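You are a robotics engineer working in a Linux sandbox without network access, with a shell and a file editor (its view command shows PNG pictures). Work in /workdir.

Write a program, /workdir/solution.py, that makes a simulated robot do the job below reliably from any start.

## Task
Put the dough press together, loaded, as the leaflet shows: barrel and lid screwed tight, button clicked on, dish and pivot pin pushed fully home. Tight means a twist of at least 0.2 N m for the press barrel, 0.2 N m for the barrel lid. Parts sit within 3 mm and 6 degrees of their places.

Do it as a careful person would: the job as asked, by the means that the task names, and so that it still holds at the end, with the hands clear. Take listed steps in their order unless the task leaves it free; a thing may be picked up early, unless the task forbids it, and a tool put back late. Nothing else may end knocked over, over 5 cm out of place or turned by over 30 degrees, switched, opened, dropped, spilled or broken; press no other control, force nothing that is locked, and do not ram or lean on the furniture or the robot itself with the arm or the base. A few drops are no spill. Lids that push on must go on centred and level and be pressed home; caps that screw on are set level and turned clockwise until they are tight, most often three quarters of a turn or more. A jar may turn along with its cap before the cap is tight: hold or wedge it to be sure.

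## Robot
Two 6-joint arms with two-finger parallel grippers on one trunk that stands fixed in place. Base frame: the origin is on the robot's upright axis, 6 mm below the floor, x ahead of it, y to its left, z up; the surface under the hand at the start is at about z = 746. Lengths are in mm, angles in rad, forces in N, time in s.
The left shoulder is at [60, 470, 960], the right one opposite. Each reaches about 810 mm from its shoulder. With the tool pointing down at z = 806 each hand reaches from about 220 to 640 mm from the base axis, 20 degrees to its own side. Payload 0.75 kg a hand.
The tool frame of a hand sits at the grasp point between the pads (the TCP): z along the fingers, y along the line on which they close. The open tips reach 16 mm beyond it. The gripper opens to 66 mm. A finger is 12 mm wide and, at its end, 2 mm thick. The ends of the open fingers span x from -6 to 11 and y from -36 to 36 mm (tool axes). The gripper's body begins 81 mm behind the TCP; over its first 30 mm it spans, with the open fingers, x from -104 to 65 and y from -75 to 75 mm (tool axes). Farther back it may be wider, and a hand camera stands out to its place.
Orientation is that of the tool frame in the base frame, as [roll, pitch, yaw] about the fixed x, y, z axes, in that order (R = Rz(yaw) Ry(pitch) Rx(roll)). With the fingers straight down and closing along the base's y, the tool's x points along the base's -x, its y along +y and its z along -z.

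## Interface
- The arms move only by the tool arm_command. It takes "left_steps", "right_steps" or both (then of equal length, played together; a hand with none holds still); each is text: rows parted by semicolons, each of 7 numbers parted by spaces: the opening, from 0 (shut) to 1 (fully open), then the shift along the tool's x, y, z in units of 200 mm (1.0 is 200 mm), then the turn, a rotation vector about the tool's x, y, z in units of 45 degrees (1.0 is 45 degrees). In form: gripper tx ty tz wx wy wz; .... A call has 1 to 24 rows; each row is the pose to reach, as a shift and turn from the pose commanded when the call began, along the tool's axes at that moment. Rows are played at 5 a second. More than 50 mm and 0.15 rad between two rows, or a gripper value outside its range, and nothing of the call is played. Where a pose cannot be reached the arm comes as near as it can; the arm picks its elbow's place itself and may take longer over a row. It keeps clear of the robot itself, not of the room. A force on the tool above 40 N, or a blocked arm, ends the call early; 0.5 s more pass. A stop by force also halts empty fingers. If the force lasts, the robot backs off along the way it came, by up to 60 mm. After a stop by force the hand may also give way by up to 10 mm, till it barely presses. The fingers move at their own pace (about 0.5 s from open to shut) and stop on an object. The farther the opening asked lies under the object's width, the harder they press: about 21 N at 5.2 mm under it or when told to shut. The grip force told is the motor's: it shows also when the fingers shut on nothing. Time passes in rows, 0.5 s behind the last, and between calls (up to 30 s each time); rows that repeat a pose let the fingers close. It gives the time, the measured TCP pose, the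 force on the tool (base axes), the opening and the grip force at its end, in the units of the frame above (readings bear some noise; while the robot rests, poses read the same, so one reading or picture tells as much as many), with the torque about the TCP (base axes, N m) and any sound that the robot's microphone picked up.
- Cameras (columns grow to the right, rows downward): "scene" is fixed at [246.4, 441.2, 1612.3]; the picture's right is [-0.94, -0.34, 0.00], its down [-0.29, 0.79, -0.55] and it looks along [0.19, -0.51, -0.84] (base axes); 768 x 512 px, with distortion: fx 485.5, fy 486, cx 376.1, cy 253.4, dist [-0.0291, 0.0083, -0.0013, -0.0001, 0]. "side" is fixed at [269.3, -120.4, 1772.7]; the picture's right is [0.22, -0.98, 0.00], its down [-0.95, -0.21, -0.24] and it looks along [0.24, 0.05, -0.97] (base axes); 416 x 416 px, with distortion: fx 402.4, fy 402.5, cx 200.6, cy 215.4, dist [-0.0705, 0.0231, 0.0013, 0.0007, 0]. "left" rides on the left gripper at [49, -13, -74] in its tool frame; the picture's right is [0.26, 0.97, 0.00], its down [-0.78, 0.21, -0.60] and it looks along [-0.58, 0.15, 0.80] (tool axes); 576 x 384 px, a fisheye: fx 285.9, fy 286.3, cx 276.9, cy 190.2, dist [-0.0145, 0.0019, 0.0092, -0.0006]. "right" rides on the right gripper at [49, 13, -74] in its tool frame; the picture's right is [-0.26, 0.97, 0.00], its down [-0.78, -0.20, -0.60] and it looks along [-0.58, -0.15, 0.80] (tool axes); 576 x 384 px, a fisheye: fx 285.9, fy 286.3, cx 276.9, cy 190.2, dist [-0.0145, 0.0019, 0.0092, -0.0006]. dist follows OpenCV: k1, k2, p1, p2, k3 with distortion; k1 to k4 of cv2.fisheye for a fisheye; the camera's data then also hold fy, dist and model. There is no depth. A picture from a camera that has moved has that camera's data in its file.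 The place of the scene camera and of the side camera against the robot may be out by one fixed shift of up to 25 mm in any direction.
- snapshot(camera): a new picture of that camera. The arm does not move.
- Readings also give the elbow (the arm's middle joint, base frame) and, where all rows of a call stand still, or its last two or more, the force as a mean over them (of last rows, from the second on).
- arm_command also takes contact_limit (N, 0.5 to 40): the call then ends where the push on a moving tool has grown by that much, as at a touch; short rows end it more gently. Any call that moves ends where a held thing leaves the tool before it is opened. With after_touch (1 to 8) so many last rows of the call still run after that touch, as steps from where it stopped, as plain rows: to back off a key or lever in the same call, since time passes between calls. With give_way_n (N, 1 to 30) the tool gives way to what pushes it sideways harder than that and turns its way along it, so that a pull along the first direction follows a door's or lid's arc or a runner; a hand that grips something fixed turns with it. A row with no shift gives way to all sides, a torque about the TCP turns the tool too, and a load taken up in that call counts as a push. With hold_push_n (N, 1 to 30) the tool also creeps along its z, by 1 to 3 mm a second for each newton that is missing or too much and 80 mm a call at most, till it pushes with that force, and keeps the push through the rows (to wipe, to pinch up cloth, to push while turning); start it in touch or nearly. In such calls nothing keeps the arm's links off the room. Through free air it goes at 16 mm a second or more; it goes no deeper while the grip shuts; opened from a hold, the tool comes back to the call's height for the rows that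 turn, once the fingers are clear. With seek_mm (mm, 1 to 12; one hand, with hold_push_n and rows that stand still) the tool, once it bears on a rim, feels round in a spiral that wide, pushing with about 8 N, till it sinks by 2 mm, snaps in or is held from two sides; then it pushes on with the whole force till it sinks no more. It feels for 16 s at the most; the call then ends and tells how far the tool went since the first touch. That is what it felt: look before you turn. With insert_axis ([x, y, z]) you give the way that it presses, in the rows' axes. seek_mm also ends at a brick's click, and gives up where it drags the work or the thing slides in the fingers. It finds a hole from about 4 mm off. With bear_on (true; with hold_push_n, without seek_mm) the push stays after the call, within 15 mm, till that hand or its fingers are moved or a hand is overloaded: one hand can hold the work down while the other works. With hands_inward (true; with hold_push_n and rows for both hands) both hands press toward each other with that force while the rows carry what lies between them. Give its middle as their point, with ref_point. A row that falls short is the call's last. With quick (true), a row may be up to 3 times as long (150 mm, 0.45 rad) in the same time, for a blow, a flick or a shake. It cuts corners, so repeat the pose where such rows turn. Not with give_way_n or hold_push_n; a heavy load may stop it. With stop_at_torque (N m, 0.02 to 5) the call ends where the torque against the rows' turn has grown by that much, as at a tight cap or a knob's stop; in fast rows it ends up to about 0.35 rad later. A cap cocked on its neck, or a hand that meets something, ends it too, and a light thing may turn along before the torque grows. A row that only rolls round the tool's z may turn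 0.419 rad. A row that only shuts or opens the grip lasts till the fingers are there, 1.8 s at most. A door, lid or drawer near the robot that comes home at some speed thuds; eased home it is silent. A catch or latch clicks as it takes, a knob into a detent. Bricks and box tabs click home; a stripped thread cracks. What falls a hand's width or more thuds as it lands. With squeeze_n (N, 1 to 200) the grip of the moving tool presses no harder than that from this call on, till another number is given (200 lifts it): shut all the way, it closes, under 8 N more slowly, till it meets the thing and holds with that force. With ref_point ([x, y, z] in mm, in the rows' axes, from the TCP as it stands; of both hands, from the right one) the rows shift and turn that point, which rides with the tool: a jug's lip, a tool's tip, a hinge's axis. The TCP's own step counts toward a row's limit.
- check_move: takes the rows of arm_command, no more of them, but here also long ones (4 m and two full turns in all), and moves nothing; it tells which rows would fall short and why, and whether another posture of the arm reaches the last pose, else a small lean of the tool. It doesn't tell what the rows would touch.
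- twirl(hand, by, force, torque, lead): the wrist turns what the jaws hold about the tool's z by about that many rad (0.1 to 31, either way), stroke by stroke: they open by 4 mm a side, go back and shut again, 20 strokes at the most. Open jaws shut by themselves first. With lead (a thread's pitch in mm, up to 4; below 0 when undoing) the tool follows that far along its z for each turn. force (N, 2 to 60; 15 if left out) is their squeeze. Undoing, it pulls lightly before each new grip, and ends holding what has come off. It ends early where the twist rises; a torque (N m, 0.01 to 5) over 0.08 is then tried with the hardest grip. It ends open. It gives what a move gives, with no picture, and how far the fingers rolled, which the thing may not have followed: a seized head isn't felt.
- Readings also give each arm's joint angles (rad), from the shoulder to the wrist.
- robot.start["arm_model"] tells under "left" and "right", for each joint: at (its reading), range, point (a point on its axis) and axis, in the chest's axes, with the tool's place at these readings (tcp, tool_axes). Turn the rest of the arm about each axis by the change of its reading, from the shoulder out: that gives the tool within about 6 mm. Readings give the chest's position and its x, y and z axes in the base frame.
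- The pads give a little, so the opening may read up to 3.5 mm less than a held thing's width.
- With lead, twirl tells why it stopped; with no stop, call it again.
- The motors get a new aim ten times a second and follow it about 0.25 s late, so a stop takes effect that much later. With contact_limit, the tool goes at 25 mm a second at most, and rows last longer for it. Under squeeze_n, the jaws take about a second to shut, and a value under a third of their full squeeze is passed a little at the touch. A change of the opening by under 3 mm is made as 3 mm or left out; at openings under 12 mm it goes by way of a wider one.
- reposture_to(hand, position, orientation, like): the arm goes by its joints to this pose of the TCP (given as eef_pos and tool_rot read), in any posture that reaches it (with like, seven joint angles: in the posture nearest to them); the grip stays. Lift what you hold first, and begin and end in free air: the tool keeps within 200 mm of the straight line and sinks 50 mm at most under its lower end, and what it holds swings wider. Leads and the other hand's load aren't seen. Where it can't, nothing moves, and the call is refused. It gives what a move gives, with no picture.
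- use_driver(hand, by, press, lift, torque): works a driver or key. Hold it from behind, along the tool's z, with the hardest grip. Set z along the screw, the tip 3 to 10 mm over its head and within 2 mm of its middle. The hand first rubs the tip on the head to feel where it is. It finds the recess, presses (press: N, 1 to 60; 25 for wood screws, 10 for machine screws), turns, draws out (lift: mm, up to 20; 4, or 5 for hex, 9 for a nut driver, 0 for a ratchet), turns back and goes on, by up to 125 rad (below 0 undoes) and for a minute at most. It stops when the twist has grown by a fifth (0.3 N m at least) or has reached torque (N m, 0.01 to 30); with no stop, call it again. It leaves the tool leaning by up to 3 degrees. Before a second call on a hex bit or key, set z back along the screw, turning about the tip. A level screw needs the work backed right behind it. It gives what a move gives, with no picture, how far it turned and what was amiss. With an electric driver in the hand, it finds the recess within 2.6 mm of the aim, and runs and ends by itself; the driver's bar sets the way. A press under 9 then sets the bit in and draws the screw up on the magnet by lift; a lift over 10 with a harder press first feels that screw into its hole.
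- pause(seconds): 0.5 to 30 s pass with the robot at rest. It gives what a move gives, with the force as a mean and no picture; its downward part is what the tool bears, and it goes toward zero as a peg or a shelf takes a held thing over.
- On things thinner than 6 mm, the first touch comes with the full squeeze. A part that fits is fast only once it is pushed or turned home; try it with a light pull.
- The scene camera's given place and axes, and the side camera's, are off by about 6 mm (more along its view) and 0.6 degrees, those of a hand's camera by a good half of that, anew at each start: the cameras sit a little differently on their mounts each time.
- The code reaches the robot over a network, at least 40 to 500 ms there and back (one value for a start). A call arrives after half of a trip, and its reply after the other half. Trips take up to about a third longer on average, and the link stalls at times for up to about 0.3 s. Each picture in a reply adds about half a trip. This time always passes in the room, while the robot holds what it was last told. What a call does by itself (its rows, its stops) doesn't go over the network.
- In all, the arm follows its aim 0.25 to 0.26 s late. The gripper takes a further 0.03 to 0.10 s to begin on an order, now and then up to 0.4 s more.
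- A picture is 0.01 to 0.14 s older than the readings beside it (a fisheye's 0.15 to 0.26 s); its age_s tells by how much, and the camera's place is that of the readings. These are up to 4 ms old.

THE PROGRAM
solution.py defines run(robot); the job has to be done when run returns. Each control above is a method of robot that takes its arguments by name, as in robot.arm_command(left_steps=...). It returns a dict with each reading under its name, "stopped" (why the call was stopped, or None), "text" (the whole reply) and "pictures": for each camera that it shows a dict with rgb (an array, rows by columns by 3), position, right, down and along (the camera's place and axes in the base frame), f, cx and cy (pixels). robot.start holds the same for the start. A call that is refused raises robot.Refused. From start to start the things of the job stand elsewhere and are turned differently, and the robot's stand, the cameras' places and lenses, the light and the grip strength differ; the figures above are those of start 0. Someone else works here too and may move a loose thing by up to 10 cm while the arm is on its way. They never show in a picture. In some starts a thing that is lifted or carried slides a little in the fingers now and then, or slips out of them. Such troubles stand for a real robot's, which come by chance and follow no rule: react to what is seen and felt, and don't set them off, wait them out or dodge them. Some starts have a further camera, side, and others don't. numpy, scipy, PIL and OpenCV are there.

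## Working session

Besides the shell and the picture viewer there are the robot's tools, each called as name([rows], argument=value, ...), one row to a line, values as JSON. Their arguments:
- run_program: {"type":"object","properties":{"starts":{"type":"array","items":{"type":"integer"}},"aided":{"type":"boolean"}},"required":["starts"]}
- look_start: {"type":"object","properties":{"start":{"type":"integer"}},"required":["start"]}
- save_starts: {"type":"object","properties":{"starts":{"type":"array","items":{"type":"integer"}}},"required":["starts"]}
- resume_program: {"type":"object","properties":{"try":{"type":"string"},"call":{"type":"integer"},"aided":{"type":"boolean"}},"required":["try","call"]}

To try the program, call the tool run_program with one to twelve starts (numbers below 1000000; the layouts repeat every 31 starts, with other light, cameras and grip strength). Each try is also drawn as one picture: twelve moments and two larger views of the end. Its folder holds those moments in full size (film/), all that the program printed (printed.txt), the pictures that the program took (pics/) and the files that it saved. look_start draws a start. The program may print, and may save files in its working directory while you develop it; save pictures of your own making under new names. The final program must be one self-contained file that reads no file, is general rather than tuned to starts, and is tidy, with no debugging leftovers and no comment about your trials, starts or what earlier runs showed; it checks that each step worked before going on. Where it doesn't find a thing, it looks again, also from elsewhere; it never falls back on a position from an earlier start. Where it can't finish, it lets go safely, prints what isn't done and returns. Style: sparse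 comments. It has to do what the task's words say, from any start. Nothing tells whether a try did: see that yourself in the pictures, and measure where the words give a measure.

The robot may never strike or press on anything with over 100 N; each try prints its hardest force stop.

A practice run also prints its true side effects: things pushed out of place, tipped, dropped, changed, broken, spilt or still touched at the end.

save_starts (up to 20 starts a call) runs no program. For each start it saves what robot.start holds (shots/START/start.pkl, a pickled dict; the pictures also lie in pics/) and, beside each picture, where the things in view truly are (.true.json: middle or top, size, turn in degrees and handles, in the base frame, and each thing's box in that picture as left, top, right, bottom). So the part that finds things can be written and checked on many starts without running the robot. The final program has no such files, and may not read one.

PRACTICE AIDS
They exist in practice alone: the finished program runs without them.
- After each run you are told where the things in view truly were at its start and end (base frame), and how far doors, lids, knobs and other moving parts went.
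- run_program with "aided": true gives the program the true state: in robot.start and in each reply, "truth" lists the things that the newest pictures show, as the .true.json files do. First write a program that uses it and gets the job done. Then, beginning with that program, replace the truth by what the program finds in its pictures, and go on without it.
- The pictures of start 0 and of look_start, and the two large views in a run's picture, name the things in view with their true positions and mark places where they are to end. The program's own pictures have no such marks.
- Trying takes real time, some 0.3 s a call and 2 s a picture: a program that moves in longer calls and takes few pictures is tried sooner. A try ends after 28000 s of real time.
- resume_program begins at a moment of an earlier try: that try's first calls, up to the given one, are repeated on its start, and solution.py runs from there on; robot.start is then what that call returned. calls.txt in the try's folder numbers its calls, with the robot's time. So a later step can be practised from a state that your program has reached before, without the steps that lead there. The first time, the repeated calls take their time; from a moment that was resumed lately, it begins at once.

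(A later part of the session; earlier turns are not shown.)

```bash
cd /workdir && cat src/a_math.py src/b_solids.py src/c_hand.py
```

```text
"""Assemble the dough press: dish, die, barrel, dough, plunger, lid, button, lever, pin.

Lengths are in mm. Poses are 4 x 4 matrices in the base frame. The stand serves as the
calibration target for the arms, and every part is measured in the hand before it is fitted.
"""
import functools
import itertools

import cv2
import numpy as np
from numpy.linalg import inv, norm
from scipy.optimize import least_squares
from scipy.spatial import ConvexHull
from scipy.spatial.transform import Rotation

rad, deg = np.radians, np.degrees
UP = np.array([0., 0., 1.])
TWIST_UNITS = np.array([1, 1, 1, .01, .01, .01])


class Trouble(Exception):
    """A step did not work out."""


class Stopped(Trouble):
    """The robot ended a move early."""


def shift(x=0., y=0., z=0.):
    T = np.eye(4)
    T[:3, 3] = x, y, z
    return T


def turn(axis, angle):
    T = np.eye(4)
    i, j = (axis + 1) % 3, (axis + 2) % 3
    T[i, i] = T[j, j] = np.cos(angle)
    T[j, i] = np.sin(angle)
    T[i, j] = -T[j, i]
    return T


def rx(angle):
    return turn(0, angle)


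def ry(angle):
    return turn(1, angle)


def rz(angle):
    return turn(2, angle)


def frame(R, p):
    T = np.eye(4)
    T[:3, :3] = R[:3, :3]
    T[:3, 3] = p
    return T


def twist(v):
    """The pose for a shift v[:3] and a rotation vector v[3:]."""
    return frame(cv2.Rodrigues(np.array(v[3:6], float))[0], v[:3])


def untwist(T):
    return np.r_[T[:3, 3], Rotation.from_matrix(T[:3, :3]).as_rotvec()]


def place(T, points):
    return np.asarray(points, float) @ T[:3, :3].T + T[:3, 3]


def unit(v):
    return v / (norm(v, axis=-1, keepdims=True) + 1e-12)


def wrap(angle, period=2 * np.pi):
    return (angle + period / 2) % period - period / 2


def heading(T, axis=0):
    return np.arctan2(T[1, axis], T[0, axis])


def between(A, B, t):
    spin = untwist(B @ inv(A))[3:]
    return frame(twist(np.r_[0, 0, 0, spin * t]) @ A, A[:3, 3] * (1 - t) + B[:3, 3] * t)


def lean(a, b):
    return np.arccos(np.clip(unit(a) @ unit(b), -1, 1))


def swing(a, b):
    """The shortest rotation that takes direction a to direction b."""
    return twist(np.r_[0, 0, 0, unit(np.cross(a, b + np.array([1e-7, 0, 0]))) * lean(a, b)])
# ---------------------------------------------------------------- solids
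# edges(eye, step) gives points on visible edges, with tangents and outward directions.
# hit(eye, rays, shrink) gives the ray parameter of the first hit; gap(points) a distance.

class Box:
    def __init__(self, tint, x, y, z, bevel=0., trim=0.):
        self.tint, self.bevel, self.trim = tint, bevel, trim
        self.ends = np.array([sorted(x), sorted(y), sorted(z)], float).T

    def edges(self, eye, step):
        out = []
        for a, i, j in itertools.product(range(3), (0, 1), (0, 1)):
            u, v = (a + 1) % 3, (a + 2) % 3
            away, along = np.zeros(3), np.eye(3)[a]
            away[u], away[v] = 2 * i - 1, 2 * j - 1
            corner = self.ends[0] + along * self.trim
            corner[u], corner[v] = self.ends[i, u], self.ends[j, v]
            facing = ((eye - corner) * away > 0).sum()
            length = self.ends[1, a] - self.ends[0, a] - 2 * self.trim
            if facing == 0 or length <= 0:
                continue
            if self.bevel:
                graze = unit(np.cross(along, eye - corner))
                graze = unit(away) if facing == 2 else graze * np.sign(graze @ away)
                corner = corner + self.bevel * (graze - away)
            n = max(1, int(length / step))
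            points = corner + np.outer((np.arange(n) + .5) / n * length, along)
            out.append((points, np.tile(along, (n, 1)), np.tile(away, (n, 1))))
        return out

    def hit(self, eye, rays, shrink):
        a, b = (self.ends[0] + shrink - eye) / rays, (self.ends[1] - shrink - eye) / rays
        near, far = np.minimum(a, b).max(1), np.maximum(a, b).min(1)
        return np.where((near < far) & (near > 0), near, np.inf)

    def gap(self, points):
        d = np.maximum(self.ends[0] - points, points - self.ends[1])
        return norm(np.maximum(d, 0), axis=-1) + np.minimum(d.max(-1), 0)


class Tube:
    def __init__(self, tint, radius, z, bore=0., bevel=0.):
        self.tint, self.radius, self.z, self.bore, self.bevel = tint, radius, z, bore, bevel

    def edges(self, eye, step):
        out = []
        for radius, side in ((self.radius, 1), (self.bore, -1))[:1 + (self.bore > 0)]:
            n = max(12, int(2 * np.pi * radius / step))
            a = np.arange(n) * 2 * np.pi / n
            radial, along = np.c_[np.cos(a), np.sin(a), 0 * a], np.c_[-np.sin(a), np.cos(a), 0 * a]
            for z, up in zip(self.z, (-1, 1)):
                points, away = radial * radius + UP * z, radial * side + UP * up
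                wall, face = ((eye - points) * radial).sum(1) * side > 0, (eye[2] - z) * up > 0
                if self.bevel and side > 0:
                    graze = unit(np.cross(along, eye - points))
                    graze *= np.sign((graze * away).sum(1))[:, None]
                    points = points + self.bevel * (np.where((wall & face)[:, None], unit(away), graze) - away)
                out.append((points[wall | face], along[wall | face], away[wall | face]))
        reach, n = norm(eye[:2]), int((self.z[1] - self.z[0] - 2 * self.bevel) / step)
        if reach > 1.05 * self.radius and n > 0:
            heights = np.linspace(self.z[0] + self.bevel, self.z[1] - self.bevel, 2 * n + 1)[1::2]
            for side in (-1, 1):
                a = np.arctan2(eye[1], eye[0]) + side * np.arccos(self.radius / reach)
                radial = np.tile([np.cos(a), np.sin(a), 0], (n, 1))
                out.append((radial * self.radius + np.outer(heights, UP), np.tile(UP, (n, 1)), radial))
        return out

    def hit(self, eye, rays, shrink):
        square = rays[:, 0] ** 2 + rays[:, 1] ** 2 + 1e-12
        middle = -(rays[:, :2] @ eye[:2]) / square

        def span(radius):
            half = np.sqrt(np.maximum(middle ** 2 - (eye[:2] @ eye[:2] - radius ** 2) / square, 0))
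            return middle - half, middle + half

        a, b = (self.z[0] + shrink - eye[2]) / rays[:, 2], (self.z[1] - shrink - eye[2]) / rays[:, 2]
        near, far = span(self.radius - shrink)
        near, far = np.maximum(np.minimum(a, b), near), np.minimum(np.maximum(a, b), far)
        if self.bore:
            a, b = span(self.bore + shrink)
            near = np.where((near > a) & (near < b), b, near)
        return np.where((near < far) & (near > 0), near, np.inf)

    def gap(self, points):
        a = np.hypot(points[..., 0], points[..., 1]) - self.radius
        b = np.maximum(self.z[0] - points[..., 2], points[..., 2] - self.z[1])
        return np.hypot(np.maximum(a, 0), np.maximum(b, 0)) + np.minimum(np.maximum(a, b), 0)


class Ball:
    def __init__(self, tint, radius, middle):
        self.tint, self.radius, self.middle = tint, radius, np.array(middle, float)

    def edges(self, eye, step):
        view, ratio = unit(eye - self.middle), self.radius / norm(eye - self.middle)
        first, n = unit(np.cross(view, [.1, .9, .2])), max(12, int(2 * np.pi * self.radius / step))
        a = np.arange(n) * 2 * np.pi / n
        radial = np.outer(np.cos(a), first) + np.outer(np.sin(a), np.cross(view, first))
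        away = radial * np.sqrt(1 - ratio ** 2) + view * ratio
        return [(self.middle + away * self.radius, np.cross(view, radial), away)]

    def hit(self, eye, rays, shrink):
        eye, square = eye - self.middle, (rays ** 2).sum(1)
        middle = -(rays @ eye) / square
        half = middle ** 2 - (eye @ eye - (self.radius - shrink) ** 2) / square
        return np.where((half > 0) & (middle > 0), middle - np.sqrt(np.maximum(half, 0)), np.inf)

    def gap(self, points):
        return norm(points - self.middle, axis=-1) - self.radius


class Holes:
    """Round dark marks on the plane z = 0."""
    tint = 'hole'

    def __init__(self, radius, middles=((0, 0, 0),)):
        self.radius, self.middles = radius, np.array(middles, float)

    def edges(self, eye, step):
        if unit(eye)[2] < .2:
            return []
        n = max(4, int(12 * self.radius / step))
        a = np.tile(np.arange(n) * 2 * np.pi / n, len(self.middles))
        radial, along = np.c_[np.cos(a), np.sin(a), 0 * a], np.c_[-np.sin(a), np.cos(a), 0 * a]
        return [(np.repeat(self.middles, n, 0) + radial * self.radius, along, radial)]

    def hit(self, eye, rays, shrink):
        return np.full(len(rays), np.inf)

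    def gap(self, points):
        return np.full(points.shape[:-1], np.inf)


class Hull:
    """A convex solid that only hides or obstructs."""
    tint = 'none'

    def __init__(self, corners):
        self.planes = np.unique(ConvexHull(corners).equations.round(4), axis=0)

    def edges(self, eye, step):
        return []

    def hit(self, eye, rays, shrink):
        slope = rays @ self.planes[:, :3].T
        t = -(self.planes[:, :3] @ eye + self.planes[:, 3] + shrink) / slope
        near, far = np.where(slope < 0, t, 0).max(1), np.where(slope > 0, t, np.inf).min(1)
        return np.where(near < far, near, np.inf)

    def gap(self, points):
        return (points @ self.planes[:, :3].T + self.planes[:, 3]).max(-1)


class Wire:
    """A lone straight edge."""

    def __init__(self, tint, start, end, away):
        self.tint, self.start, self.end, self.away = tint, np.array(start, float), np.array(end, float), away

    def edges(self, eye, step):
        n = max(4, int(norm(self.end - self.start) / step))
        points = np.linspace(self.start, self.end, n)
        return [(points, np.tile(unit(self.end - self.start), (n, 1)), np.tile(self.away, (n, 1)))]

    hit, gap = Holes.hit, Holes.gap


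class Rim:
    """A level, rounded rectangular edge; side 1 has its face inside, side -1 outside."""

    def __init__(self, tint, half, corner, z, side=1, up=1):
        self.tint, self.side, self.up, self.inner, self.corner, self.z = tint, side, up, np.array(half) - corner, corner, z

    def edges(self, eye, step):
        out = []
        for quarter in range(4):
            (a, b), R = self.inner[::1 - 2 * (quarter % 2)], rz(quarter * np.pi / 2)[:3, :3].T
            n, m = int(2 * b / step) + 1, int(1.6 * self.corner / step) + 1
            angle = np.r_[np.zeros(n), (np.arange(m) + .5) / m * np.pi / 2]
            radial = np.c_[np.cos(angle), np.sin(angle), 0 * angle]
            middle = np.c_[0 * angle + a, np.r_[np.linspace(-b, b, n), np.full(m, b)], 0 * angle + self.z]
            out.append(((middle + radial * self.corner) @ R, np.cross(UP, radial) @ R, (radial * self.side + UP * self.up) @ R))
        return out

    hit, gap = Holes.hit, Holes.gap


class Placed:
    def __init__(self, solid, at):
        self.solid, self.tint, self.at, self.back = solid, solid.tint, at, inv(at)

    def edges(self, eye, step):
        R = self.at[:3, :3].T
        return [(place(self.at, points), along @ R, away @ R)
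                for points, along, away in self.solid.edges(place(self.back, eye), step)]

    def hit(self, eye, rays, shrink):
        return self.solid.hit(place(self.back, eye), rays @ self.at[:3, :3], shrink)

    def gap(self, points):
        return self.solid.gap(place(self.back, points))


def placed(shape, at):
    return [Placed(solid, at) for solid in shape]


def circle(count, radius, z=0.):
    a = np.arange(count) * 2 * np.pi / count
    return np.c_[radius * np.cos(a), radius * np.sin(a), 0 * a + z]


def hits(shape, eye, rays, shrink=0.):
    with np.errstate(all='ignore'):
        return np.array([solid.hit(eye, rays, shrink) for solid in shape])
# ---------------------------------------------------------------- the hand

# Cross-sections of a finger in the tool frame: z, x from, x to, y from, y to (y beyond its pad).
FINGER = np.array([(16, -1.1, 8.3, 0, 2.5), (-25, -15.7, 17, 3.8, 19.7), (-54, -27, 27, 7, 28), (-81, -27, 27, 7, 30)])
FINGER_EDGES = [((-1.8, .06, 14), (-23.9, 6.1, -48), (-1, 0, 0)), ((.8, -.13, 16), (6.4, -.13, 16), (0, 0, 1)),
                ((7.51, 4.67, -28), (10.04, 6.13, -41.5), (-1, 0, 0)), ((11.6, 6.47, -44.3), (17.9, 7.4, -51.1), (-1, 0, 0)),
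                ((4, 7.52, -55.44), (16, 7.52, -55.44), (0, 0, 1)), ((9.17, 3.74, 13), (16.92, 19.66, -25), (1, 1, 0))]
PALM = [((-25, 30), (-75, 75), (-105, -81)), ((-110, -25), (-25, 25), (-145, -81)),
        ((30, 65), (-28, 28), (-100, -70)), ((-33, 33), (-30, 30), (-220, -105))]
OPEN = 66.
PAD = shift(3.6, 0, 11)


def finger_sections(opening, side, heights):
    x0, x1, y0, y1 = (np.interp(-np.array(heights), -FINGER[:, 0], FINGER[:, i]) for i in range(1, 5))
    return np.concatenate([np.c_[x, side * (y + opening / 2), heights] for x in (x0, (x0 + x1) / 2, x1) for y in (y0, y1)])


def finger_edges(opening):
    return [Wire('dark', *((np.array(ends) + [0, opening / 2, 0]) * [1, side, 1]), np.array(away) * [1, side, 1])
            for *ends, away in FINGER_EDGES for side in (-1, 1)]


def finger_solids(opening):
    return [Hull(finger_sections(opening, side, (16, -25, -54, -68))) for side in (-1, 1)]


def box_points(ends, pitch=20):
    grid = np.array(list(itertools.product(*(np.linspace(a, b, 2 + int((b - a) / pitch)) for a, b in ends))))
    return grid[((grid == grid.min(0)) | (grid == grid.max(0))).any(1)]


PALM_POINTS = np.concatenate([box_points(ends) for ends in PALM])


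@functools.lru_cache(64)
def finger_points(opening, tips=True):
    heights = (16, 8, 0) * tips + (-10, -22, -36, -52, -66)
    return np.concatenate([finger_sections(opening, side, heights) for side in (-1, 1)])
```

```bash
cd /workdir && cat src/d_track.py src/e_arm.py
```

```text
# ---------------------------------------------------------------- fitting shapes to pictures

def tint_of(name, colours):
    """How much the colours look like the tint; about 1 for a clear case."""
    r, g, b = colours[..., 0], colours[..., 1], colours[..., 2]
    total = r + g + b + 24
    red = 4 * (r - g - .7 * abs(g - b)) / total
    if name == 'red':
        return red
    if name == 'steel':
        return -red
    if name == 'gold':
        return 4 * (g - b) / total - .3 * np.maximum(red, 0) - 4 * np.maximum(g - r, 0) / total
    if name == 'wood':
        return 4 * (r - b) / total
    if name == 'green':
        return (6 * g - 4 * r - 2 * b) / total
    if name == 'white':
        return 1.5 * np.log(total) - 2 * abs(r - b) / total
    if name == 'black':
        return -np.log(total) - 3 * abs(r - b) / total
    return -np.log(total)


class Picture:
    def __init__(self, data):
        self.data, self.size = data, np.array(data['rgb'].shape[1::-1])
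        self.image = cv2.GaussianBlur(data['rgb'].astype(np.float32), (0, 0), .6)
        u, _, v = np.linalg.svd(np.c_[data['right'], data['down'], data['along']])
        self.pose = frame(u @ v, data['position'])
        self.focal, self.tints = data['f'], {}

    def project(self, points):
        """Pixels of points given in the camera's frame."""
        x, y, z, k = points[..., 0], points[..., 1], points[..., 2], self.data.get('dist', [0] * 5)
        if self.data.get('model') == 'fisheye':
            r = np.hypot(x, y) + 1e-9
            angle = np.minimum(np.arctan2(r, z), 1.6)
            s = angle ** 2
            scale = angle * (1 + s * (k[0] + s * (k[1] + s * (k[2] + s * k[3])))) / r
            a, b = x * scale, y * scale
        else:
            x, y = x / np.maximum(z, 1), y / np.maximum(z, 1)
            s = np.minimum(x * x + y * y, 2)
            scale = 1 + s * (k[0] + s * (k[1] + s * k[4]))
            a = x * scale + 2 * k[2] * x * y + k[3] * (s + 2 * x * x)
            b = y * scale + 2 * k[3] * x * y + k[2] * (s + 2 * y * y)
        return np.stack([self.focal * a + self.data['cx'], self.data.get('fy', self.focal) * b + self.data['cy']], -1)

    def inside(self, pixels, margin=4):
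        within = ((pixels > margin) & (pixels < self.size - 1 - margin)).all(-1)
        if self.data.get('model') == 'fisheye':
            within &= norm(pixels - [self.data['cx'], self.data['cy']], axis=-1) < 1.03 * self.focal - margin
        return within

    def colours(self, pixels):
        pixels = pixels.astype(np.float32)
        return cv2.remap(self.image, pixels[..., 0], pixels[..., 1], cv2.INTER_CUBIC, borderMode=cv2.BORDER_REPLICATE)

    def tint(self, name):
        if name not in self.tints:
            self.tints[name] = tint_of(name, self.image)
        return self.tints[name]

    def agreement(self, pixels, normals, kinds, reach):
        """For many outlines at once: how well the picture changes across each, judged reach pixels to either side."""
        total, worth = np.zeros(len(pixels)), 0
        for kind in set(kinds):
            rows, tint = kinds == kind, self.tint(kind)
            aside = normals[rows] * (min(reach, 1.8) if kind == 'hole' else reach)
            inner, outer = (cv2.remap(tint, (pixels[:, rows] + side * aside).astype(np.float32), None, cv2.INTER_LINEAR,
                                      borderMode=cv2.BORDER_REPLICATE) for side in (-1, 1))
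            change, weight = inner - outer, {'crease': .25, 'grey': .6}.get(kind, 1)
            change = abs(change) if weight < 1 else change
            total += weight * (np.maximum(change, -.1) / (abs(change) + .25) * self.inside(pixels[:, rows])).sum(1)
            worth += weight * rows.sum()
        return total / worth


def hidden(points, blockers, margin=-.8):
    """Which points lie behind a blocker; all in the camera's frame."""
    covered, reach = np.zeros(len(points), bool), norm(points, axis=1)
    for shape, pose in blockers:
        covered |= hits(shape, inv(pose)[:3, 3], points @ pose[:3, :3], margin).min(0) < 1 - 3 / reach
    return covered


class Outline:
    """The visible edge points of a shape at a pose in the camera's frame."""

    def __init__(self, picture, shape, pose, blockers=(), step=None):
        eye = inv(pose)[:3, 3]
        step = step or np.clip(norm(eye) / 60, 1.5, 3.1)
        found = [(*edge, np.full(len(edge[0]), i)) for i, solid in enumerate(shape) for edge in solid.edges(eye, step)]
        points, along, away, owner = (np.concatenate(column) for column in zip(*found))
        rays = points - eye
        reach = norm(rays, axis=1)
        outward = unit(np.cross(rays, along))
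        outward *= np.where((outward * away).sum(1) < 0, -1, 1)[:, None]
        tints = np.array([solid.tint for solid in shape] + ['none'])
        aside = outward * reach[:, None] * .004
        outer, inner = hits(shape, eye, rays + aside), hits(shape, eye, rays - aside)
        beyond = tints[np.where(np.isfinite(outer.min(0)), outer.argmin(0), -1)]
        alike = beyond == tints[owner]
        seam = alike & (outer.argmin(0) != inner.argmin(0))
        seam &= np.maximum(abs(outer.min(0) - 1), abs(inner.min(0) - 1)) * reach < 4
        pixels = picture.project(place(pose, points))
        tangent = picture.project(place(pose, points + along)) - pixels
        normal = unit(tangent[:, ::-1] * [1, -1])
        normal *= np.sign(((picture.project(place(pose, points + outward)) - pixels) * normal).sum(1))[:, None]
        keep = ~seam & (hits(shape, eye, rays, .35).min(0) > 1 - 1.2 / reach)
        keep &= norm(tangent, axis=1) > .12 * picture.focal / reach
        whole = keep.sum()
        keep &= picture.inside(pixels) & ~hidden(place(pose, points), blockers)
        self.share, self.keep = keep.sum() / max(whole, 1), keep
        self.points, self.pixels, self.normal = points[keep], pixels[keep], normal[keep]
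        self.kind, self.owner = np.where(alike, 'crease', tints[owner])[keep], owner[keep]

    def evidence(self, picture, reach):
        """Offsets along each normal, with the contrast and the edge's plausibility there."""
        offsets = np.arange(-reach - 2, reach + 2.1, .5)
        line = self.pixels[:, None] + self.normal[:, None] * offsets[None, :, None]
        tangent = (self.normal[:, ::-1] * [1, -1])[:, None] * np.where(self.kind == 'hole', .4, 1)[:, None, None]
        profile = sum(picture.colours(line + tangent * k) for k in (-1, 0, 1)) / 3
        contrast = norm(profile[:, 5:-3] - profile[:, 3:-5], axis=2)
        weight = contrast / (contrast + 8)
        for kind in set(self.kind):
            rows = self.kind == kind
            if kind in ('crease', 'grey'):
                weight[rows] *= .5
            else:
                tint = tint_of(kind, profile[rows])
                weight[rows] *= np.clip((tint[:, :-8] - tint[:, 8:]) / .4, 0, 1)
        return offsets[4:-4], contrast, weight

    def candidates(self, picture, reach):
        offsets, contrast, weight = self.evidence(picture, reach)
        a, b, c = contrast[:, :-2], contrast[:, 1:-1], contrast[:, 2:]
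        where = offsets[1:-1] + .25 * (a - c) / np.minimum(a - 2 * b + c, -1e-6)
        weight = np.where((b > a) & (b >= c) & (b > 2.5), weight[:, 1:-1], 0)
        best = np.argsort(-weight, axis=1)[:, :3]
        return np.take_along_axis(where, best, 1), np.take_along_axis(weight, best, 1)


FINE = ((6, 2.5), (4, 1.2), (3, .8))


class Guess:
    """A shape's likely pose in the camera's frame, with its spread (mm, degrees) about a basis fixed in the shape."""

    def __init__(self, shape, pose, spread, basis=np.eye(4), blockers=()):
        self.shape, self.pose, self.basis, self.blockers = shape, pose, basis, blockers
        self.spread = np.array(spread, float) * [1, 1, 1, 1.75, 1.75, 1.75]

    def moved(self, pose, amount):
        return pose @ self.basis @ twist(amount * TWIST_UNITS) @ inv(self.basis)


class Fit:
    """Moves a shape till its edges lie on the picture's.

    info weighs a twist of the result; score is the share of edge points that found their edge.
    """

    def __init__(self, picture, guess, start=None, stages=FINE):
        prior = np.diag(1 / guess.spread ** 2)
        self.pose, self.info = guess.pose if start is None else start, prior * 0
        self.score = self.merit = self.count = 0
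        for reach, width in stages:
            self.outline = line = Outline(picture, guess.shape, self.pose, guess.blockers)
            if len(line.points) < 12:
                return
            where, weight = line.candidates(picture, reach)
            rows = np.arange(len(where))

            def offset(T):
                return ((picture.project(place(T, line.points)) - line.pixels) * line.normal).sum(1)

            slope = np.array([offset(guess.moved(self.pose, d * .01)) * 100 for d in np.eye(6)]).T
            for _ in range(5):
                miss = where - offset(self.pose)[:, None]
                trust = weight / (1 + (miss / width) ** 2) ** 2
                self.miss, self.trust = miss[rows, trust.argmax(1)], trust.max(1)
                self.info = slope.T @ (slope * self.trust[:, None]) / width ** 2
                drift = untwist(inv(guess.pose @ guess.basis) @ self.pose @ guess.basis) / TWIST_UNITS
                pull = slope.T @ (self.trust * self.miss) / width ** 2 - prior @ drift
                self.pose = guess.moved(self.pose, np.linalg.solve(self.info + prior, pull))
        good = (abs(self.miss) < 1.2) & (self.trust > .08)
        worth = np.where(line.kind == 'crease', .3, 1)
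        self.count, self.score = good.sum(), good @ worth / worth.sum()
        self.merit = (worth * np.sqrt(self.trust)).sum() / (worth.sum() + 10)


def search(picture, guess, tries=1500):
    """Draws poses from the guess, narrows in on those whose outline suits the picture, and fits the best."""
    random, leaders, width, best = np.random.default_rng(0), np.zeros((1, 6)), 1.2 * guess.spread, guess.pose
    for stage in range(5):
        line = Outline(picture, guess.shape, best, guess.blockers)
        if len(line.points) < 12:
            break
        some = random.permutation(len(line.points))[:160]
        amounts = leaders[random.integers(len(leaders), size=tries)] + random.normal(size=(tries, 6)) * width
        amounts[:len(leaders)] = leaders
        turns = Rotation.from_rotvec(amounts[:, 3:] / 100).as_matrix()
        points = place(inv(guess.basis), line.points[some]) @ turns.transpose(0, 2, 1) + amounts[:, None, :3]
        pixels = picture.project(place(guess.pose @ guess.basis, points).astype(np.float32))
        scale = picture.focal / norm(best[:3, 3]) * norm(np.r_[width[:3], width[3:] / 100 * points.std((0, 1)).max()])
        scores = picture.agreement(pixels, line.normal[some], line.kind[some], np.clip(scale / 5, 1.3, 9))
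        scores -= .002 * ((amounts / guess.spread) ** 2).sum(1)
        order = np.argsort(-scores)
        leaders, ranked = amounts[order[:25]], pixels[order[:25]]
        best, width, tries = guess.moved(guess.pose, leaders[0]), width * .45, 700
        if scale < 2.5:
            break
    starts = [best]
    if stage:
        apart = np.flatnonzero(norm(ranked - ranked[0], axis=2).mean(1) > 2.5)
        starts += [guess.moved(guess.pose, leaders[i]) for i in apart[:1]]
    return max((Fit(picture, guess, start) for start in starts), key=lambda fit: fit.merit)
# ---------------------------------------------------------------- one arm

LOWEST = np.array([-3, -1.75, .36, -3, -1.78, -3])
HIGHEST = np.array([3, 1.19, 3, 3, 2.14, 3])
FLANGE = shift(199.7) @ ry(np.pi / 2)
# Rough masses along the arm: the link that carries each, its place there, its weight in N.
WEIGHTS = ((1, (30, 0, 150), 8), (2, (150, 0, 0), 9), (3, (0, 0, 0), 3), (5, (75, 0, 8), 8))
DEAD_BAND = np.array([2.1, 6.8, 5.8, 2.7, 2.9, 2.7])
SAG, SLACK = np.array([0, -2.53, 0, -13, -7, 0]), np.array([0, -1.8, -5.9, 0, 0, 0])


def aimed(point, azimuth, tilt, roll=0.):
    """A tool pose that points down, then leans by tilt to point along the azimuth."""
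    return frame(rz(azimuth) @ ry(np.pi - tilt) @ rz(roll), point)


class Arm:
    """Joint vectors are in the motors' terms; poses are true ones, as far as calibrated."""

    def __init__(self, robot, side):
        self.robot, self.side, self.sign = robot, side, 1 if side == 'right' else -1
        self.shoulder = np.array([60, -470. * self.sign, 960])
        self.errors = np.zeros(16)
        self.opening, self.held, self.hold = OPEN, None, None
        self.take(robot.start)
        self.order = self.aim = self.q
        self.sense, self.bias, self.free, self.adrift = np.zeros(6), np.zeros((2, 6)), True, True
        picture = Picture(robot.start['pictures'][side])
        self.mount = inv(self.links(self.q)[-1]) @ picture.pose

    def links(self, q):
        chain = [frame(rz(q[0]), self.shoulder)]
        for step in (ry(q[1]), frame(ry(q[2] - np.pi / 2), (59.55, 0, 300)), frame(rx(q[3]), (300, 0, 0)),
                     ry(q[4]), rx(q[5]), FLANGE):
            chain.append(chain[-1] @ step)
        return chain

    def loads(self, q):
        """Gravity's torque on each joint in N m."""
        chain = np.array(self.links(q))
        axes = chain[range(6), :3, (2, 1, 1, 0, 1, 0)]
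        torque = np.zeros(6)
        for link, spot, weight in WEIGHTS:
            arm = place(chain[link], spot) - chain[:link + 1, :3, 3]
            torque[:link + 1] += weight / 1000 * (arm[:, 0] * axes[:link + 1, 1] - arm[:, 1] * axes[:link + 1, 0])
        return torque

    def bend(self, q, errors):
        return .01 * (errors[:6] + np.r_[0, errors[6:10], 0] * self.loads(q))

    def tool(self, q=None, errors=None):
        q, errors = self.q if q is None else q, self.errors if errors is None else errors
        return self.links(q + self.bend(q, errors))[-1] @ twist(errors[10:] * TWIST_UNITS)

    def camera(self, q=None):
        return self.tool(q) @ self.mount

    def inverse(self, pose, near=None):
        """Joint angles for a pose of the ideal arm, elbow up; None beyond its reach."""
        wrist = pose[:3, 3] - 199.7 * pose[:3, 2] - self.shoulder
        upper, offset = np.hypot(59.55, 300), np.arctan2(59.55, 300)
        cosine = (wrist @ wrist - upper ** 2 - 300 ** 2) / (600 * upper)
        if abs(cosine) > 1:
            return None
        elbow, waist = np.arccos(cosine), np.arctan2(wrist[1], wrist[0])
        pitch = np.arctan2(norm(wrist[:2]), wrist[2]) - np.arctan2(300 * np.sin(elbow), upper + 300 * cosine) - offset
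        M = (rz(waist) @ ry(pitch + elbow + offset - np.pi / 2)).T @ pose @ ry(-np.pi / 2)
        both = [np.array([waist, pitch, elbow + offset, np.arctan2(s * M[1, 0], -s * M[2, 0]),
                          s * np.arccos(np.clip(M[0, 0], -1, 1)), np.arctan2(s * M[0, 1], s * M[0, 2])]) for s in (1, -1)]
        return both[0] if near is None else min(both, key=lambda q: abs(q - near).sum())

    def solve(self, pose):
        """Joint angles that bring the true tool to the pose; None where that cannot be."""
        q = self.inverse(pose @ inv(twist(self.errors[10:] * TWIST_UNITS)))
        if q is None:
            return None
        q = q - self.bend(q - .01 * self.errors[:6], self.errors)
        return q if ((q > LOWEST) & (q < HIGHEST)).all() and q[4] > .2 else None

    def bearing(self, point):
        return np.arctan2(point[1] - self.shoulder[1], point[0] - self.shoulder[0])

    def take(self, reply):
        def reading(name):
            return np.array(reply[f'{self.side}_{name}'], float)

        q = np.delete(reading('joint angles'), 2) * [self.sign, 1, 1, self.sign, 1, self.sign]
        finer = self.inverse(frame(Rotation.from_euler('xyz', reading('tool_rot')).as_matrix(), reading('eef_pos')), q)
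        self.q = finer if finer is not None and abs(finer - q).max() < .003 else q
        self.width, self.force, self.moment = float(reading('gripper_width')), reading('contact_force'), reading('moment')
        self.reply = reply  #D

    def restart(self, q):
        """Goes to the joint angles by an absolute order, on which the relative rows then build."""
        pose = self.links(q)[-1]
        like = np.insert(q * [self.sign, 1, 1, self.sign, 1, self.sign], 2, 0)
        self.take(self.robot.reposture_to(hand=self.side, position=pose[:3, 3].tolist(), like=like.tolist(),
                                          orientation=Rotation.from_matrix(pose[:3, :3]).as_euler('xyz').tolist()))
        self.order, self.aim, self.sense, self.free, self.adrift = q, self.q, np.zeros(6), True, False

    def send(self, orders, **options):
        """Plays joint orders as rows, adding rows in between where they lie too far apart."""
        rows, last = [], self.order
        for order in orders:
            for count in itertools.count(1):
                poses = [self.links(q)[-1] for q in np.linspace(last, order, count + 1)]
                steps = np.array([untwist(inv(a) @ b) for a, b in zip(poses, poses[1:])])
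                if norm(steps[:, :3], axis=1).max() < 47 and norm(steps[:, 3:], axis=1).max() < .145:
                    break
            rows += zip(np.linspace(last, order, count + 1)[1:], poses[1:])
            last = order
        for first in range(0, len(rows), 24):
            part, origin = rows[first:first + 24], inv(self.links(self.order)[-1])
            table = [np.r_[self.opening / OPEN, untwist(origin @ pose) / np.repeat([200, np.pi / 4], 3)] for _, pose in part]
            text = ';'.join(' '.join(f'{value:.6f}' for value in row) for row in table)
            before = self.q  #D
            reply = self.robot.arm_command(**{self.side + '_steps': text}, **options)
            self.take(reply)
            self.order = part[-1][0]
            LOG.append(('move', self.side, before, np.array([o for o, _ in part]), self.q, {k: v for k, v in reply.items() if k != 'pictures'}))  #D
            if reply['stopped'] or 'out of reach' in reply['text']:
                note('STOP', sound(reply))  #D
                for arm in (self, self.partner):
                    arm.take(reply)
                    arm.order, arm.aim, arm.free, arm.adrift = arm.q, arm.q, True, True
                raise Stopped(f'the {self.side} arm stopped: {reply["stopped"] or "out of reach"}')

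    def lag(self, q, sense):
        """How far each joint stays behind its order, for the sense in which it last moved."""
        loads = self.loads(q)
        band = DEAD_BAND + [0, 1.41 * abs(loads[1]), 0, 0, 0, 0]
        return (band * sense + SAG * loads + SLACK) / 1000 + (self.bias[0] * (1 - sense) + self.bias[1] * (1 + sense)) / 2

    def follow(self, path, learn=0., **options):
        """Runs through joint vectors, leading each joint by its lag; in free air it learns from what is left."""
        orders, last = [], self.q if self.free else self.aim
        for q in path:
            moves = abs(q - last) > np.array([.6, 2, 1.5, 1.5, 1.5, 2]) / 1000
            self.sense = np.where(moves, np.sign(q - last), self.sense)
            last = np.where(moves, q, last)
            orders.append(q + self.lag(q, self.sense))
        self.aim, self.free = path[-1], learn > 0
        self.send(orders + orders[-1:], **options)
        share = np.array([self.sense <= 0, self.sense >= 0]) * .7 + .3
        self.bias = np.clip(self.bias + learn * share * np.clip(self.aim - self.q, -.01, .01), -.02, .02)

    def line(self, start, end, pace):
        """Joint vectors along a straight line, pace mm apart; None where it leaves the reach."""
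        length = max(norm(end[:3, 3] - start[:3, 3]), 100 * norm(untwist(inv(start) @ end)[3:]))
        path = [self.solve(between(start, end, t)) for t in np.linspace(0, 1, 2 + int(length / pace))[1:]]
        return None if any(q is None for q in path) or abs(np.diff([self.aim] + path, axis=0)).max() > 1 else path

    def glide(self, pose, pace=8, learn=0.):
        """Goes straight to the pose, and tells by how much the tool misses it."""
        path = self.line(self.tool(self.q if self.free else self.aim), pose, pace)
        if path is None:
            raise Trouble(f'a pose is beyond the {self.side} arm')
        self.follow(path, learn)
        miss = self.tool()[:3, 3] - pose[:3, 3]
        note('glide', self.side, pose[:3, 3], 'miss', miss, deg(untwist(self.tool() @ inv(pose))[3:]), 'F', self.force, self.moment, 'w', self.width, sound(self.reply))  #D
        return miss

    def grip(self, opening, squeeze=200):
        self.opening = opening
        self.send([self.order] * (3 if opening else 5 if squeeze > 30 else 12), squeeze_n=squeeze)
        note('grip', self.side, opening, self.width, self.reply[self.side + '_finger_force'], sound(self.reply))  #D

    def relax(self):
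        """Takes back whatever the arm pushes or pulls with."""
        self.aim, self.free = self.q, True
        self.send([self.q + self.lag(self.q, self.sense * .6)])
```

```bash
cd /workdir && cat src/f_calibration.py src/g_parts.py src/h_bench.py src/i_sight.py
```

```text
# ---------------------------------------------------------------- calibration

def find_mount(arm, picture):
    """Places the hand camera against the fingers, whose edges show in its picture."""
    guess = Guess(finger_edges(arm.width), inv(arm.mount), (3, 3, 3, 1, 1, 1))
    fit = Fit(picture, guess, stages=((45, 30), (30, 15), (22, 11), (12, 5)) + FINE)
    if fit.score > .6:
        arm.mount = inv(fit.pose)
    return fit.score > .6


class Calibration:
    """A Kalman filter over both arms' errors and the stand's x, y, z and heading."""

    def __init__(self, arms, stand):
        one_arm = np.r_[2, 2, 2, 5, 5, 5, .1, .2, 1.5, 1.5, 1.5, 1, 1.5, .4, .4, .4]
        self.arms, self.state = arms, np.r_[np.zeros(32), stand[:3, 3], 100 * heading(stand)]
        self.covariance = np.diag(np.r_[one_arm, one_arm, 25, 25, 15, 10] ** 2)

    def stand(self, state=None):
        x, y, z, yaw = (self.state if state is None else state)[32:]
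        return shift(x, y, z) @ rz(yaw / 100)

    def disturb(self, spread, turn, motion=np.eye(4)):
        moved = motion @ self.stand()
        self.state[[32, 33, 35]] = moved[0, 3], moved[1, 3], 100 * heading(moved)
        self.covariance[[32, 33, 35], [32, 33, 35]] += spread ** 2, spread ** 2, (100 * turn) ** 2

    def update(self, arm, fit):
        """Takes in the stand's pose as the arm's camera sees it now, unless that is far too unlikely."""
        own = np.arange(16) + 16 * self.arms.index(arm)
        used, seen = np.r_[own, 32:36], inv(fit.pose)
        eye = shift(*seen[:3, 3])

        def miss(state):
            return untwist(seen @ inv(arm.tool(errors=state[own]) @ arm.mount) @ self.stand(state)) / TWIST_UNITS

        carry = np.array([untwist(eye @ twist(d * TWIST_UNITS * .01) @ inv(eye)) * 100 / TWIST_UNITS for d in np.eye(6)]).T
        noise = 6 * inv(fit.info + np.eye(6) * 1e-4) + carry @ np.diag([.6, .6, .6, .15, .15, .15]) ** 2 @ carry.T
        state = self.state
        for _ in range(3):
            here, slope = miss(state), np.zeros((6, 36))
            for i in used:
                slope[:, i] = (miss(state + np.eye(36)[i] * .01) - here) * 100
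            weight = inv(slope @ self.covariance @ slope.T + noise)
            surprise = slope @ (state - self.state) - here
            gain = self.covariance @ slope.T @ weight
            state = self.state + gain @ surprise
        self.surprise = surprise @ weight @ surprise  #D
        if surprise @ weight @ surprise > 150:
            return False
        self.state, self.covariance = state, (np.eye(36) - gain @ slope) @ self.covariance
        for i, each in enumerate(self.arms):
            each.errors = state[16 * i:16 * i + 16]
        return True
# ---------------------------------------------------------------- the things

def pinches(point, azimuths, tilts, cost=0.):
    """Grasps with the pads at the point: the tool's pose in the part's frame, and a cost."""
    return [(aimed(point, rad(azimuth), rad(tilt)) @ inv(PAD), cost) for azimuth in azimuths for tilt in tilts]


class Thing:
    """rest is its pose as it lies on the table; twins are the turns that leave it looking the same."""

    def __init__(self, name, shape, rest=np.eye(4), twins=(np.eye(4),), width=0., grasps=(), squeeze=200):
        self.name, self.shape, self.rest, self.twins = name, shape, rest, twins
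        self.width, self.grasps, self.squeeze, self.opening = width, grasps, squeeze, min(OPEN, width + 18)
        eyes = np.array([(1, 1, 1), (-1, -1, 1), (1, -1, -1), (-1, 1, -1)]) * 900.
        points = np.concatenate([edge[0] for solid in shape for eye in eyes for edge in solid.edges(eye, 12)])
        self.points = points[np.unique((points / 4).round(), axis=0, return_index=True)[1]]
        self.middle = (points.min(0) + points.max(0)) / 2
        self.radius = norm(points - self.middle, axis=1).max()

    def gap(self, pose, points, limit=60.):
        local = (points - pose[:3, 3]) @ pose[:3, :3]
        local = local[norm(local - self.middle, axis=1) < self.radius + limit]
        return min(limit, *(solid.gap(local).min() for solid in self.shape)) if len(local) else limit


SPINS = [rz(rad(angle)) for angle in range(0, 360, 15)]
TILTS = (0, 12, 22, 32, 42, 50, -15, -30)

# The stand's origin lies on the table under the ring, with the column towards +x.
PIVOT = shift(72.3, 0, 193.5)
STAND = Thing('stand', [
    Box('red', (-60, 105), (-75, 65), (3.7, 13), 1), Box('red', (56.8, 89.8), (-12.95, 12.95), (13, 175.4), 1),
    Box('red', (58.5, 90.1), (7, 13.4), (175.4, 205.8)), Box('red', (58.5, 90.1), (-7, -13.4), (175.4, 205.8)),
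    Box('red', (81, 91.3), (-7, 7), (175.4, 204.2)), Box('red', (30, 56.8), (-10.9, 10.9), (44.7, 61)),
    Tube('red', 32, (50.3, 61.2), 20), Tube('steel', 24.35, (61.2, 69.1), 19.75),
    Box('red', (-34, -31), (-71, 42), (13, 16.5)), Box('red', (31, 34), (-71, 42), (13, 16.5)),
    Box('red', (-31, 31), (36.8, 42.3), (13, 21.5)),
    *(Placed(Holes(3.7), PIVOT @ shift(y=-13.4 * side) @ rx(side * np.pi / 2)) for side in (-1, 1))])

DISH_RIMS = [Rim('white', (27.6, 56.6), 7.9, 17, 1, 0), Rim('white', (24.9, 53.9), 5.2, 17, -1, 0),
             Rim('grey', (26.3, 55.3), 6.9, 1, 1, -1)]
DISH = Thing('dish', DISH_RIMS + [Hull(np.concatenate([edge[0] for rim in DISH_RIMS[::2] for edge in rim.edges(None, 6)]))],
             twins=SPINS[::12], width=55, grasps=pinches((0, -40, 11), (90, 270), (0, 12, 22, 32, -15, -30)))
DIE = Thing('die', [Tube('grey', 23.8, (3.8, 14.4), bevel=.6), Tube('grey', 19, (0, 3.8)),
                    Placed(Holes(1.15, np.concatenate([circle(max(1, 6 * i), 5.75 * i) for i in range(4)])), shift(z=14.4))],
            twins=SPINS, width=47.6, grasps=pinches((0, 0, 10.5), [0], TILTS))
BARREL = Thing('barrel', [Tube('gold', 28.45, (-38, 38), 25.1, .5)], shift(z=28.7) @ ry(np.pi / 2),
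               SPINS + [rx(np.pi) @ spin for spin in SPINS], 57,
               pinches((0, 0, 8), [0], (-35, -45, -55, -65, 35, 45, 55)) + pinches((0, 0, 28), [0], TILTS[:4]))
DOUGH = Thing('dough', [Tube('green', 21.7, (4.5, 36.2)), Tube('green', 17.6, (36.2, 40.2)), Tube('green', 17.6, (0, 4.5))],
              twins=SPINS, width=43.4, grasps=pinches((0, 0, 33), [0], TILTS), squeeze=4)
PLUNGER = Thing('plunger', [Tube('white', 24.7, (0, 7.2), bevel=.6), Tube('grey', 6, (7.2, 57), bevel=1.5)],
                twins=SPINS, width=12, grasps=pinches((0, 0, 36), [0], TILTS))
LID = Thing('lid', [Tube('gold', 28.6, (6.8, 19), 6.5, .7), Tube('gold', 24.3, (0, 6.8), 6.5)],
            twins=SPINS, width=57.2, grasps=pinches((0, 0, 14), [0], TILTS))
BUTTON = Thing('button', [Tube('black', 13.85, (0, 16.3), bevel=.8)],
               twins=SPINS, width=27.7, grasps=pinches((0, 0, 10), [0], TILTS))
LEVER_HOLE = shift(88.2)
LEVER = Thing('lever', [Box('red', (-24.2, 96.2), (-6.1, 6.1), (-7.85, 7.85), .6), Ball('black', 13.95, (-81.5, 0, 0)),
                        Placed(Tube('grey', 5.5, (-69, -24.2)), ry(np.pi / 2)),
                        *(Placed(Holes(3.45), LEVER_HOLE @ shift(y=-6.1 * side) @ rx(side * np.pi / 2)) for side in (-1, 1))],
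              shift(z=11) @ ry(rad(2.2)), width=12.2, grasps=pinches((12, 0, 1), (0, 180), TILTS + (-42,)))
PIN = Thing('pin', placed([Tube('black', 9.75, (-25.5, -8.4), bevel=.8), Tube('grey', 3, (-8.4, 25.6), bevel=1)], ry(np.pi / 2)),
            shift(z=14.4), [rx(rad(angle)) for angle in (0, -12, 12, -24, 24)], 19.5, pinches((-17, 0, 0), (0, 180), TILTS))
CRADLE = Thing('cradle', [Box('wood', (-32.4, 27.8), (-25.2, 25.2), (0, 3)),
                          *(Box('wood', (7.9, 21.7), (3.4 * side, 25.2 * side), (3, 15.4)) for side in (-1, 1))])
SAUCER = Thing('saucer', [Tube('white', 45, (9, 13), 36), Tube('white', 36, (0, 5))])
LEAFLET = Thing('leaflet', [Placed(Box('white', (0, 3), (-210, 210), (0, 280)), ry(rad(20)))])
HAND = Thing('hand', [Box('none', *ends) for ends in PALM] + finger_solids(30))
# ---------------------------------------------------------------- the workplace and moving about in it

PLATFORM = Box('none', (-300, 179), (-700, 700), (0, 838))


class Bench:
    """Where things are: loose ones in the base frame, fitted ones in the stand's."""

    def __init__(self, robot):
        self.robot, self.loose, self.fitted = robot, {}, {}
        self.arms = self.left, self.right = [Arm(robot, side) for side in ('left', 'right')]
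        self.left.partner, self.right.partner, self.calibration = self.right, self.left, None

    @property
    def stand(self):
        return self.calibration.stand()

    @property
    def table(self):
        return self.calibration.state[34]

    def poses(self, without=()):
        stand = self.stand
        poses = {STAND: stand, **self.loose, **{thing: stand @ pose for thing, pose in self.fitted.items()}}
        return {thing: pose for thing, pose in poses.items() if thing not in without}

    def clearance(self, arm, q, opening, poses, touched=(), floor=None, tips=True):
        """The least gap between the arm and the things; the fingers may come close to the touched ones."""
        tool, chain = arm.tool(q), arm.links(q)
        fingers, palm = place(tool, finger_points(opening, tips)), place(tool, PALM_POINTS)
        forearm = np.linspace(chain[2][:3, 3], chain[3][:3, 3], 10)
        gaps = [palm[:, 2].min() - self.table - 12, PLATFORM.gap(palm).min() + 5, PLATFORM.gap(fingers).min() + 12]
        if floor is not None:
            if arm.held:
                fingers = np.r_[fingers, place(tool @ arm.hold, arm.held.points)]
            gaps.append(fingers[:, 2].min() - self.table - floor)
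        for thing, pose in poses.items():
            gaps.append(thing.gap(pose, palm if thing in touched else np.r_[palm, fingers], 30))
            if thing.radius > 90:
                gaps.append(thing.gap(pose, forearm, 70) - 35)
        return min(gaps)

    def route(self, arm, goal):
        """Joint vectors to pass on the way to the goal, as low as keeps clear of everything."""
        poses = {**self.poses(), HAND: arm.partner.tool()}

        def room(q):
            return self.clearance(arm, q, max(arm.width, arm.opening), poses, floor=15)

        def raised(q, up, back, side):
            return np.clip(q + [side, -up - back, 1.7 * back, 0, up - .7 * back, 0], np.r_[LOWEST[:4], .25, -3], HIGHEST)

        need = min(14, room(arm.q) - 1.5, room(goal) - 1.5)
        lifts = [(0, 0, 0), (.1, 0, 0), (.2, 0, 0), (.35, 0, 0), (.1, .3, 0), (.3, .3, 0), (.5, .2, 0)]
        lifts += [(up, back, side) for up, back in ((.03, 0), (.12, .1), (.25, .2)) for side in (-.15, .15)]
        starts, ends = ([raised(q, *lift) for lift in lifts] for q in (arm.q, goal))

        def free(a, b):
            samples = np.linspace(a, b, 2 + int(abs(b - a) @ [40, 40, 25, 14, 14, 8]))
            return all(room(q) > need for first in range(4) for q in samples[first::4])

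        leave, arrive = functools.cache(lambda i: free(arm.q, starts[i])), functools.cache(lambda i: free(ends[i], goal))
        for i, j in sorted(itertools.product(range(len(lifts)), repeat=2), key=lambda pair: np.abs([lifts[k] for k in pair]).sum()):
            if leave(i) and arrive(j) and free(starts[i], ends[j]):
                return [starts[i]] * (i > 0) + [ends[j]] * (j > 0) + [goal]
        raise Trouble(f'no free way for the {arm.side} arm')

    def travel(self, arm, pose, alone=True):
        goal = arm.solve(pose)
        if goal is None:
            raise Trouble(f'a pose is beyond the {arm.side} arm')
        if alone:
            self.park(arm.partner)
        if arm.adrift:
            arm.restart(arm.q + arm.lag(arm.q, np.zeros(6)))
        *corners, goal = self.route(arm, goal)
        before = ([arm.q] + corners)[-1]
        ease = (before - goal) * min(.5, .1 / (abs(before - goal) * [2, 2, 2, 1, 1, .5] + 1e-6).max())
        arm.free = True
        arm.follow([q for q in corners for _ in range(2)] + [goal + ease, goal + ease / 3, goal], learn=.2)
        note('travel', arm.side, pose[:3, 3], 'q', goal, 'vias', len(corners), 'miss', arm.tool()[:3, 3] - pose[:3, 3], 'w', arm.width, sound(arm.reply))  #D

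    def park(self, arm):
        """Swings the arm out to its own side."""
        if arm.q[0] * arm.sign > .25:
            self.travel(arm, aimed((380, -440 * arm.sign, self.table + 230), 0, rad(10)), alone=False)
# ---------------------------------------------------------------- measuring with the hand cameras

class View:
    """A new picture from an arm's camera."""

    def __init__(self, bench, arm):
        self.bench, self.arm, self.camera = bench, arm, arm.camera()
        self.picture = Picture(bench.robot.snapshot(camera=arm.side)['pictures'][arm.side])
        self.hand = [(finger_solids(arm.width), inv(arm.mount))]
        self.fits = []  #D
        LOG.append(('snap', arm.side, CALLS[0], dict(self.picture.data), arm.q, arm.width, arm.mount, self.camera, self.fits, dict(TRUTH)))  #D

    def blockers(self, without):
        arm, back = self.arm, inv(self.camera)
        held = [(arm.held.shape, inv(arm.mount) @ arm.hold)] if arm.held else []
        return self.hand + held + [(thing.shape, back @ pose) for thing, pose in self.bench.poses(without).items()]

    def find(self, shape, pose, spread, basis=np.eye(4), without=(), wide=True):
        """Fits the shape near a pose; the fit's world is where it was found."""
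        guess = Guess(shape, inv(self.camera) @ pose, spread, basis, self.blockers(without))
        fit = search(self.picture, guess) if wide else Fit(self.picture, guess)
        fit.world = self.camera @ fit.pose
        self.fits.append(record(fit))  #D
        note('  fit', [t.name for t in without][:1], 'score', fit.score, 'n', fit.count, 'moved', fit.world[:3, 3] - pose[:3, 3], deg(untwist(fit.world @ inv(pose))[3:]))  #D
        return fit

    def find_press(self, spread, wide=True):
        """Fits the stand together with what is fitted to it."""
        fitted = self.bench.fitted
        shape = STAND.shape + [solid for thing in fitted if thing in (BARREL, LID) for solid in placed(thing.shape, fitted[thing])]
        return self.find(shape, self.bench.stand, spread, shift(20, 0, 60), [STAND] + [t for t in fitted if t in (BARREL, LID)], wide)

    def find_held(self, spread=(2.5, .7, 2.5, 1.5, 5, 1.5)):
        """Measures how the held thing sits in the fingers."""
        arm = self.arm
        guess = Guess(arm.held.shape, inv(arm.mount) @ arm.hold, spread, inv(arm.hold) @ PAD, self.hand)
        fit = search(self.picture, guess)
        self.fits.append(record(fit))  #D
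        change = untwist(inv(PAD) @ arm.mount @ fit.pose @ inv(arm.hold) @ PAD)  #D
        note('  held', arm.held.name, 'score', fit.score, 'n', fit.count, 'moved', change[:3], deg(change[3:]))  #D
        if fit.score > .45:
            arm.hold = arm.mount @ fit.pose
        return fit


def gazing(arm, point, azimuth, tilt, distance, roll=0.):
    """A tool pose from which the camera sees the point beyond the fingertips."""
    tool = aimed((0, 0, 0), arm.bearing(point) + rad(azimuth), rad(tilt), rad(roll))
    return frame(tool, point - place(tool @ arm.mount @ rx(rad(15)), UP * distance))


def view_from(bench, arm, pose, room=15):
    """Takes a picture from the tool pose, if there is room for the arm."""
    q = arm.solve(pose)
    if q is None or bench.clearance(arm, q, OPEN, bench.poses(), floor=30) < room:
        return None
    if not arm.held:
        arm.opening = OPEN
    bench.travel(arm, pose)
    return View(bench, arm)


STAND_GAZES = ((0, 45, 300, 0), (35, 40, 280, 0), (-35, 40, 280, 0), (0, 15, 330, 60), (0, 20, 330, -60),
               (20, 60, 260, -40), (-20, 60, 260, 40))


def measure_stand(bench, arm, count, spread=20):
    """Looks at the stand from several sides; this also calibrates the arm."""
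    taken = 0
    for gaze in STAND_GAZES:
        view = view_from(bench, arm, gazing(arm, place(bench.stand, (25, 0, 70)), *gaze), 28)
        if view:
            fit = view.find_press(np.array([1, 1, 1, .25, .25, .4]) * (spread if taken < 2 else 6))
            taken += bool(fit.score > .45 and bench.calibration.update(arm, fit))
            note('  calibration', getattr(bench.calibration, 'surprise', 0.), arm.errors, bench.calibration.state[32:])  #D
        if taken == count:
            break
    return taken


def find_loose(view, thing, spread=6):
    """Measures a thing that lies near where it is thought to."""
    bench, shape, without = view.bench, thing.shape, [thing]
    if thing is PIN:
        shape, without = shape + placed(CRADLE.shape, inv(PIN.rest)), [PIN, CRADLE]
    turning = 25 if thing is DIE else .1 if thing.twins is SPINS else 1.2 * spread
    pose = bench.loose[thing]
    fit = view.find(shape, pose, (spread, spread, 2, .4, .4, turning), frame(pose.T, 0), without)
    if fit.score > .5 and fit.count > 20:
        bench.loose[thing] = frame(rz(heading(fit.world @ inv(pose))) @ pose, fit.world[:3, 3])
        return True
    return False
```

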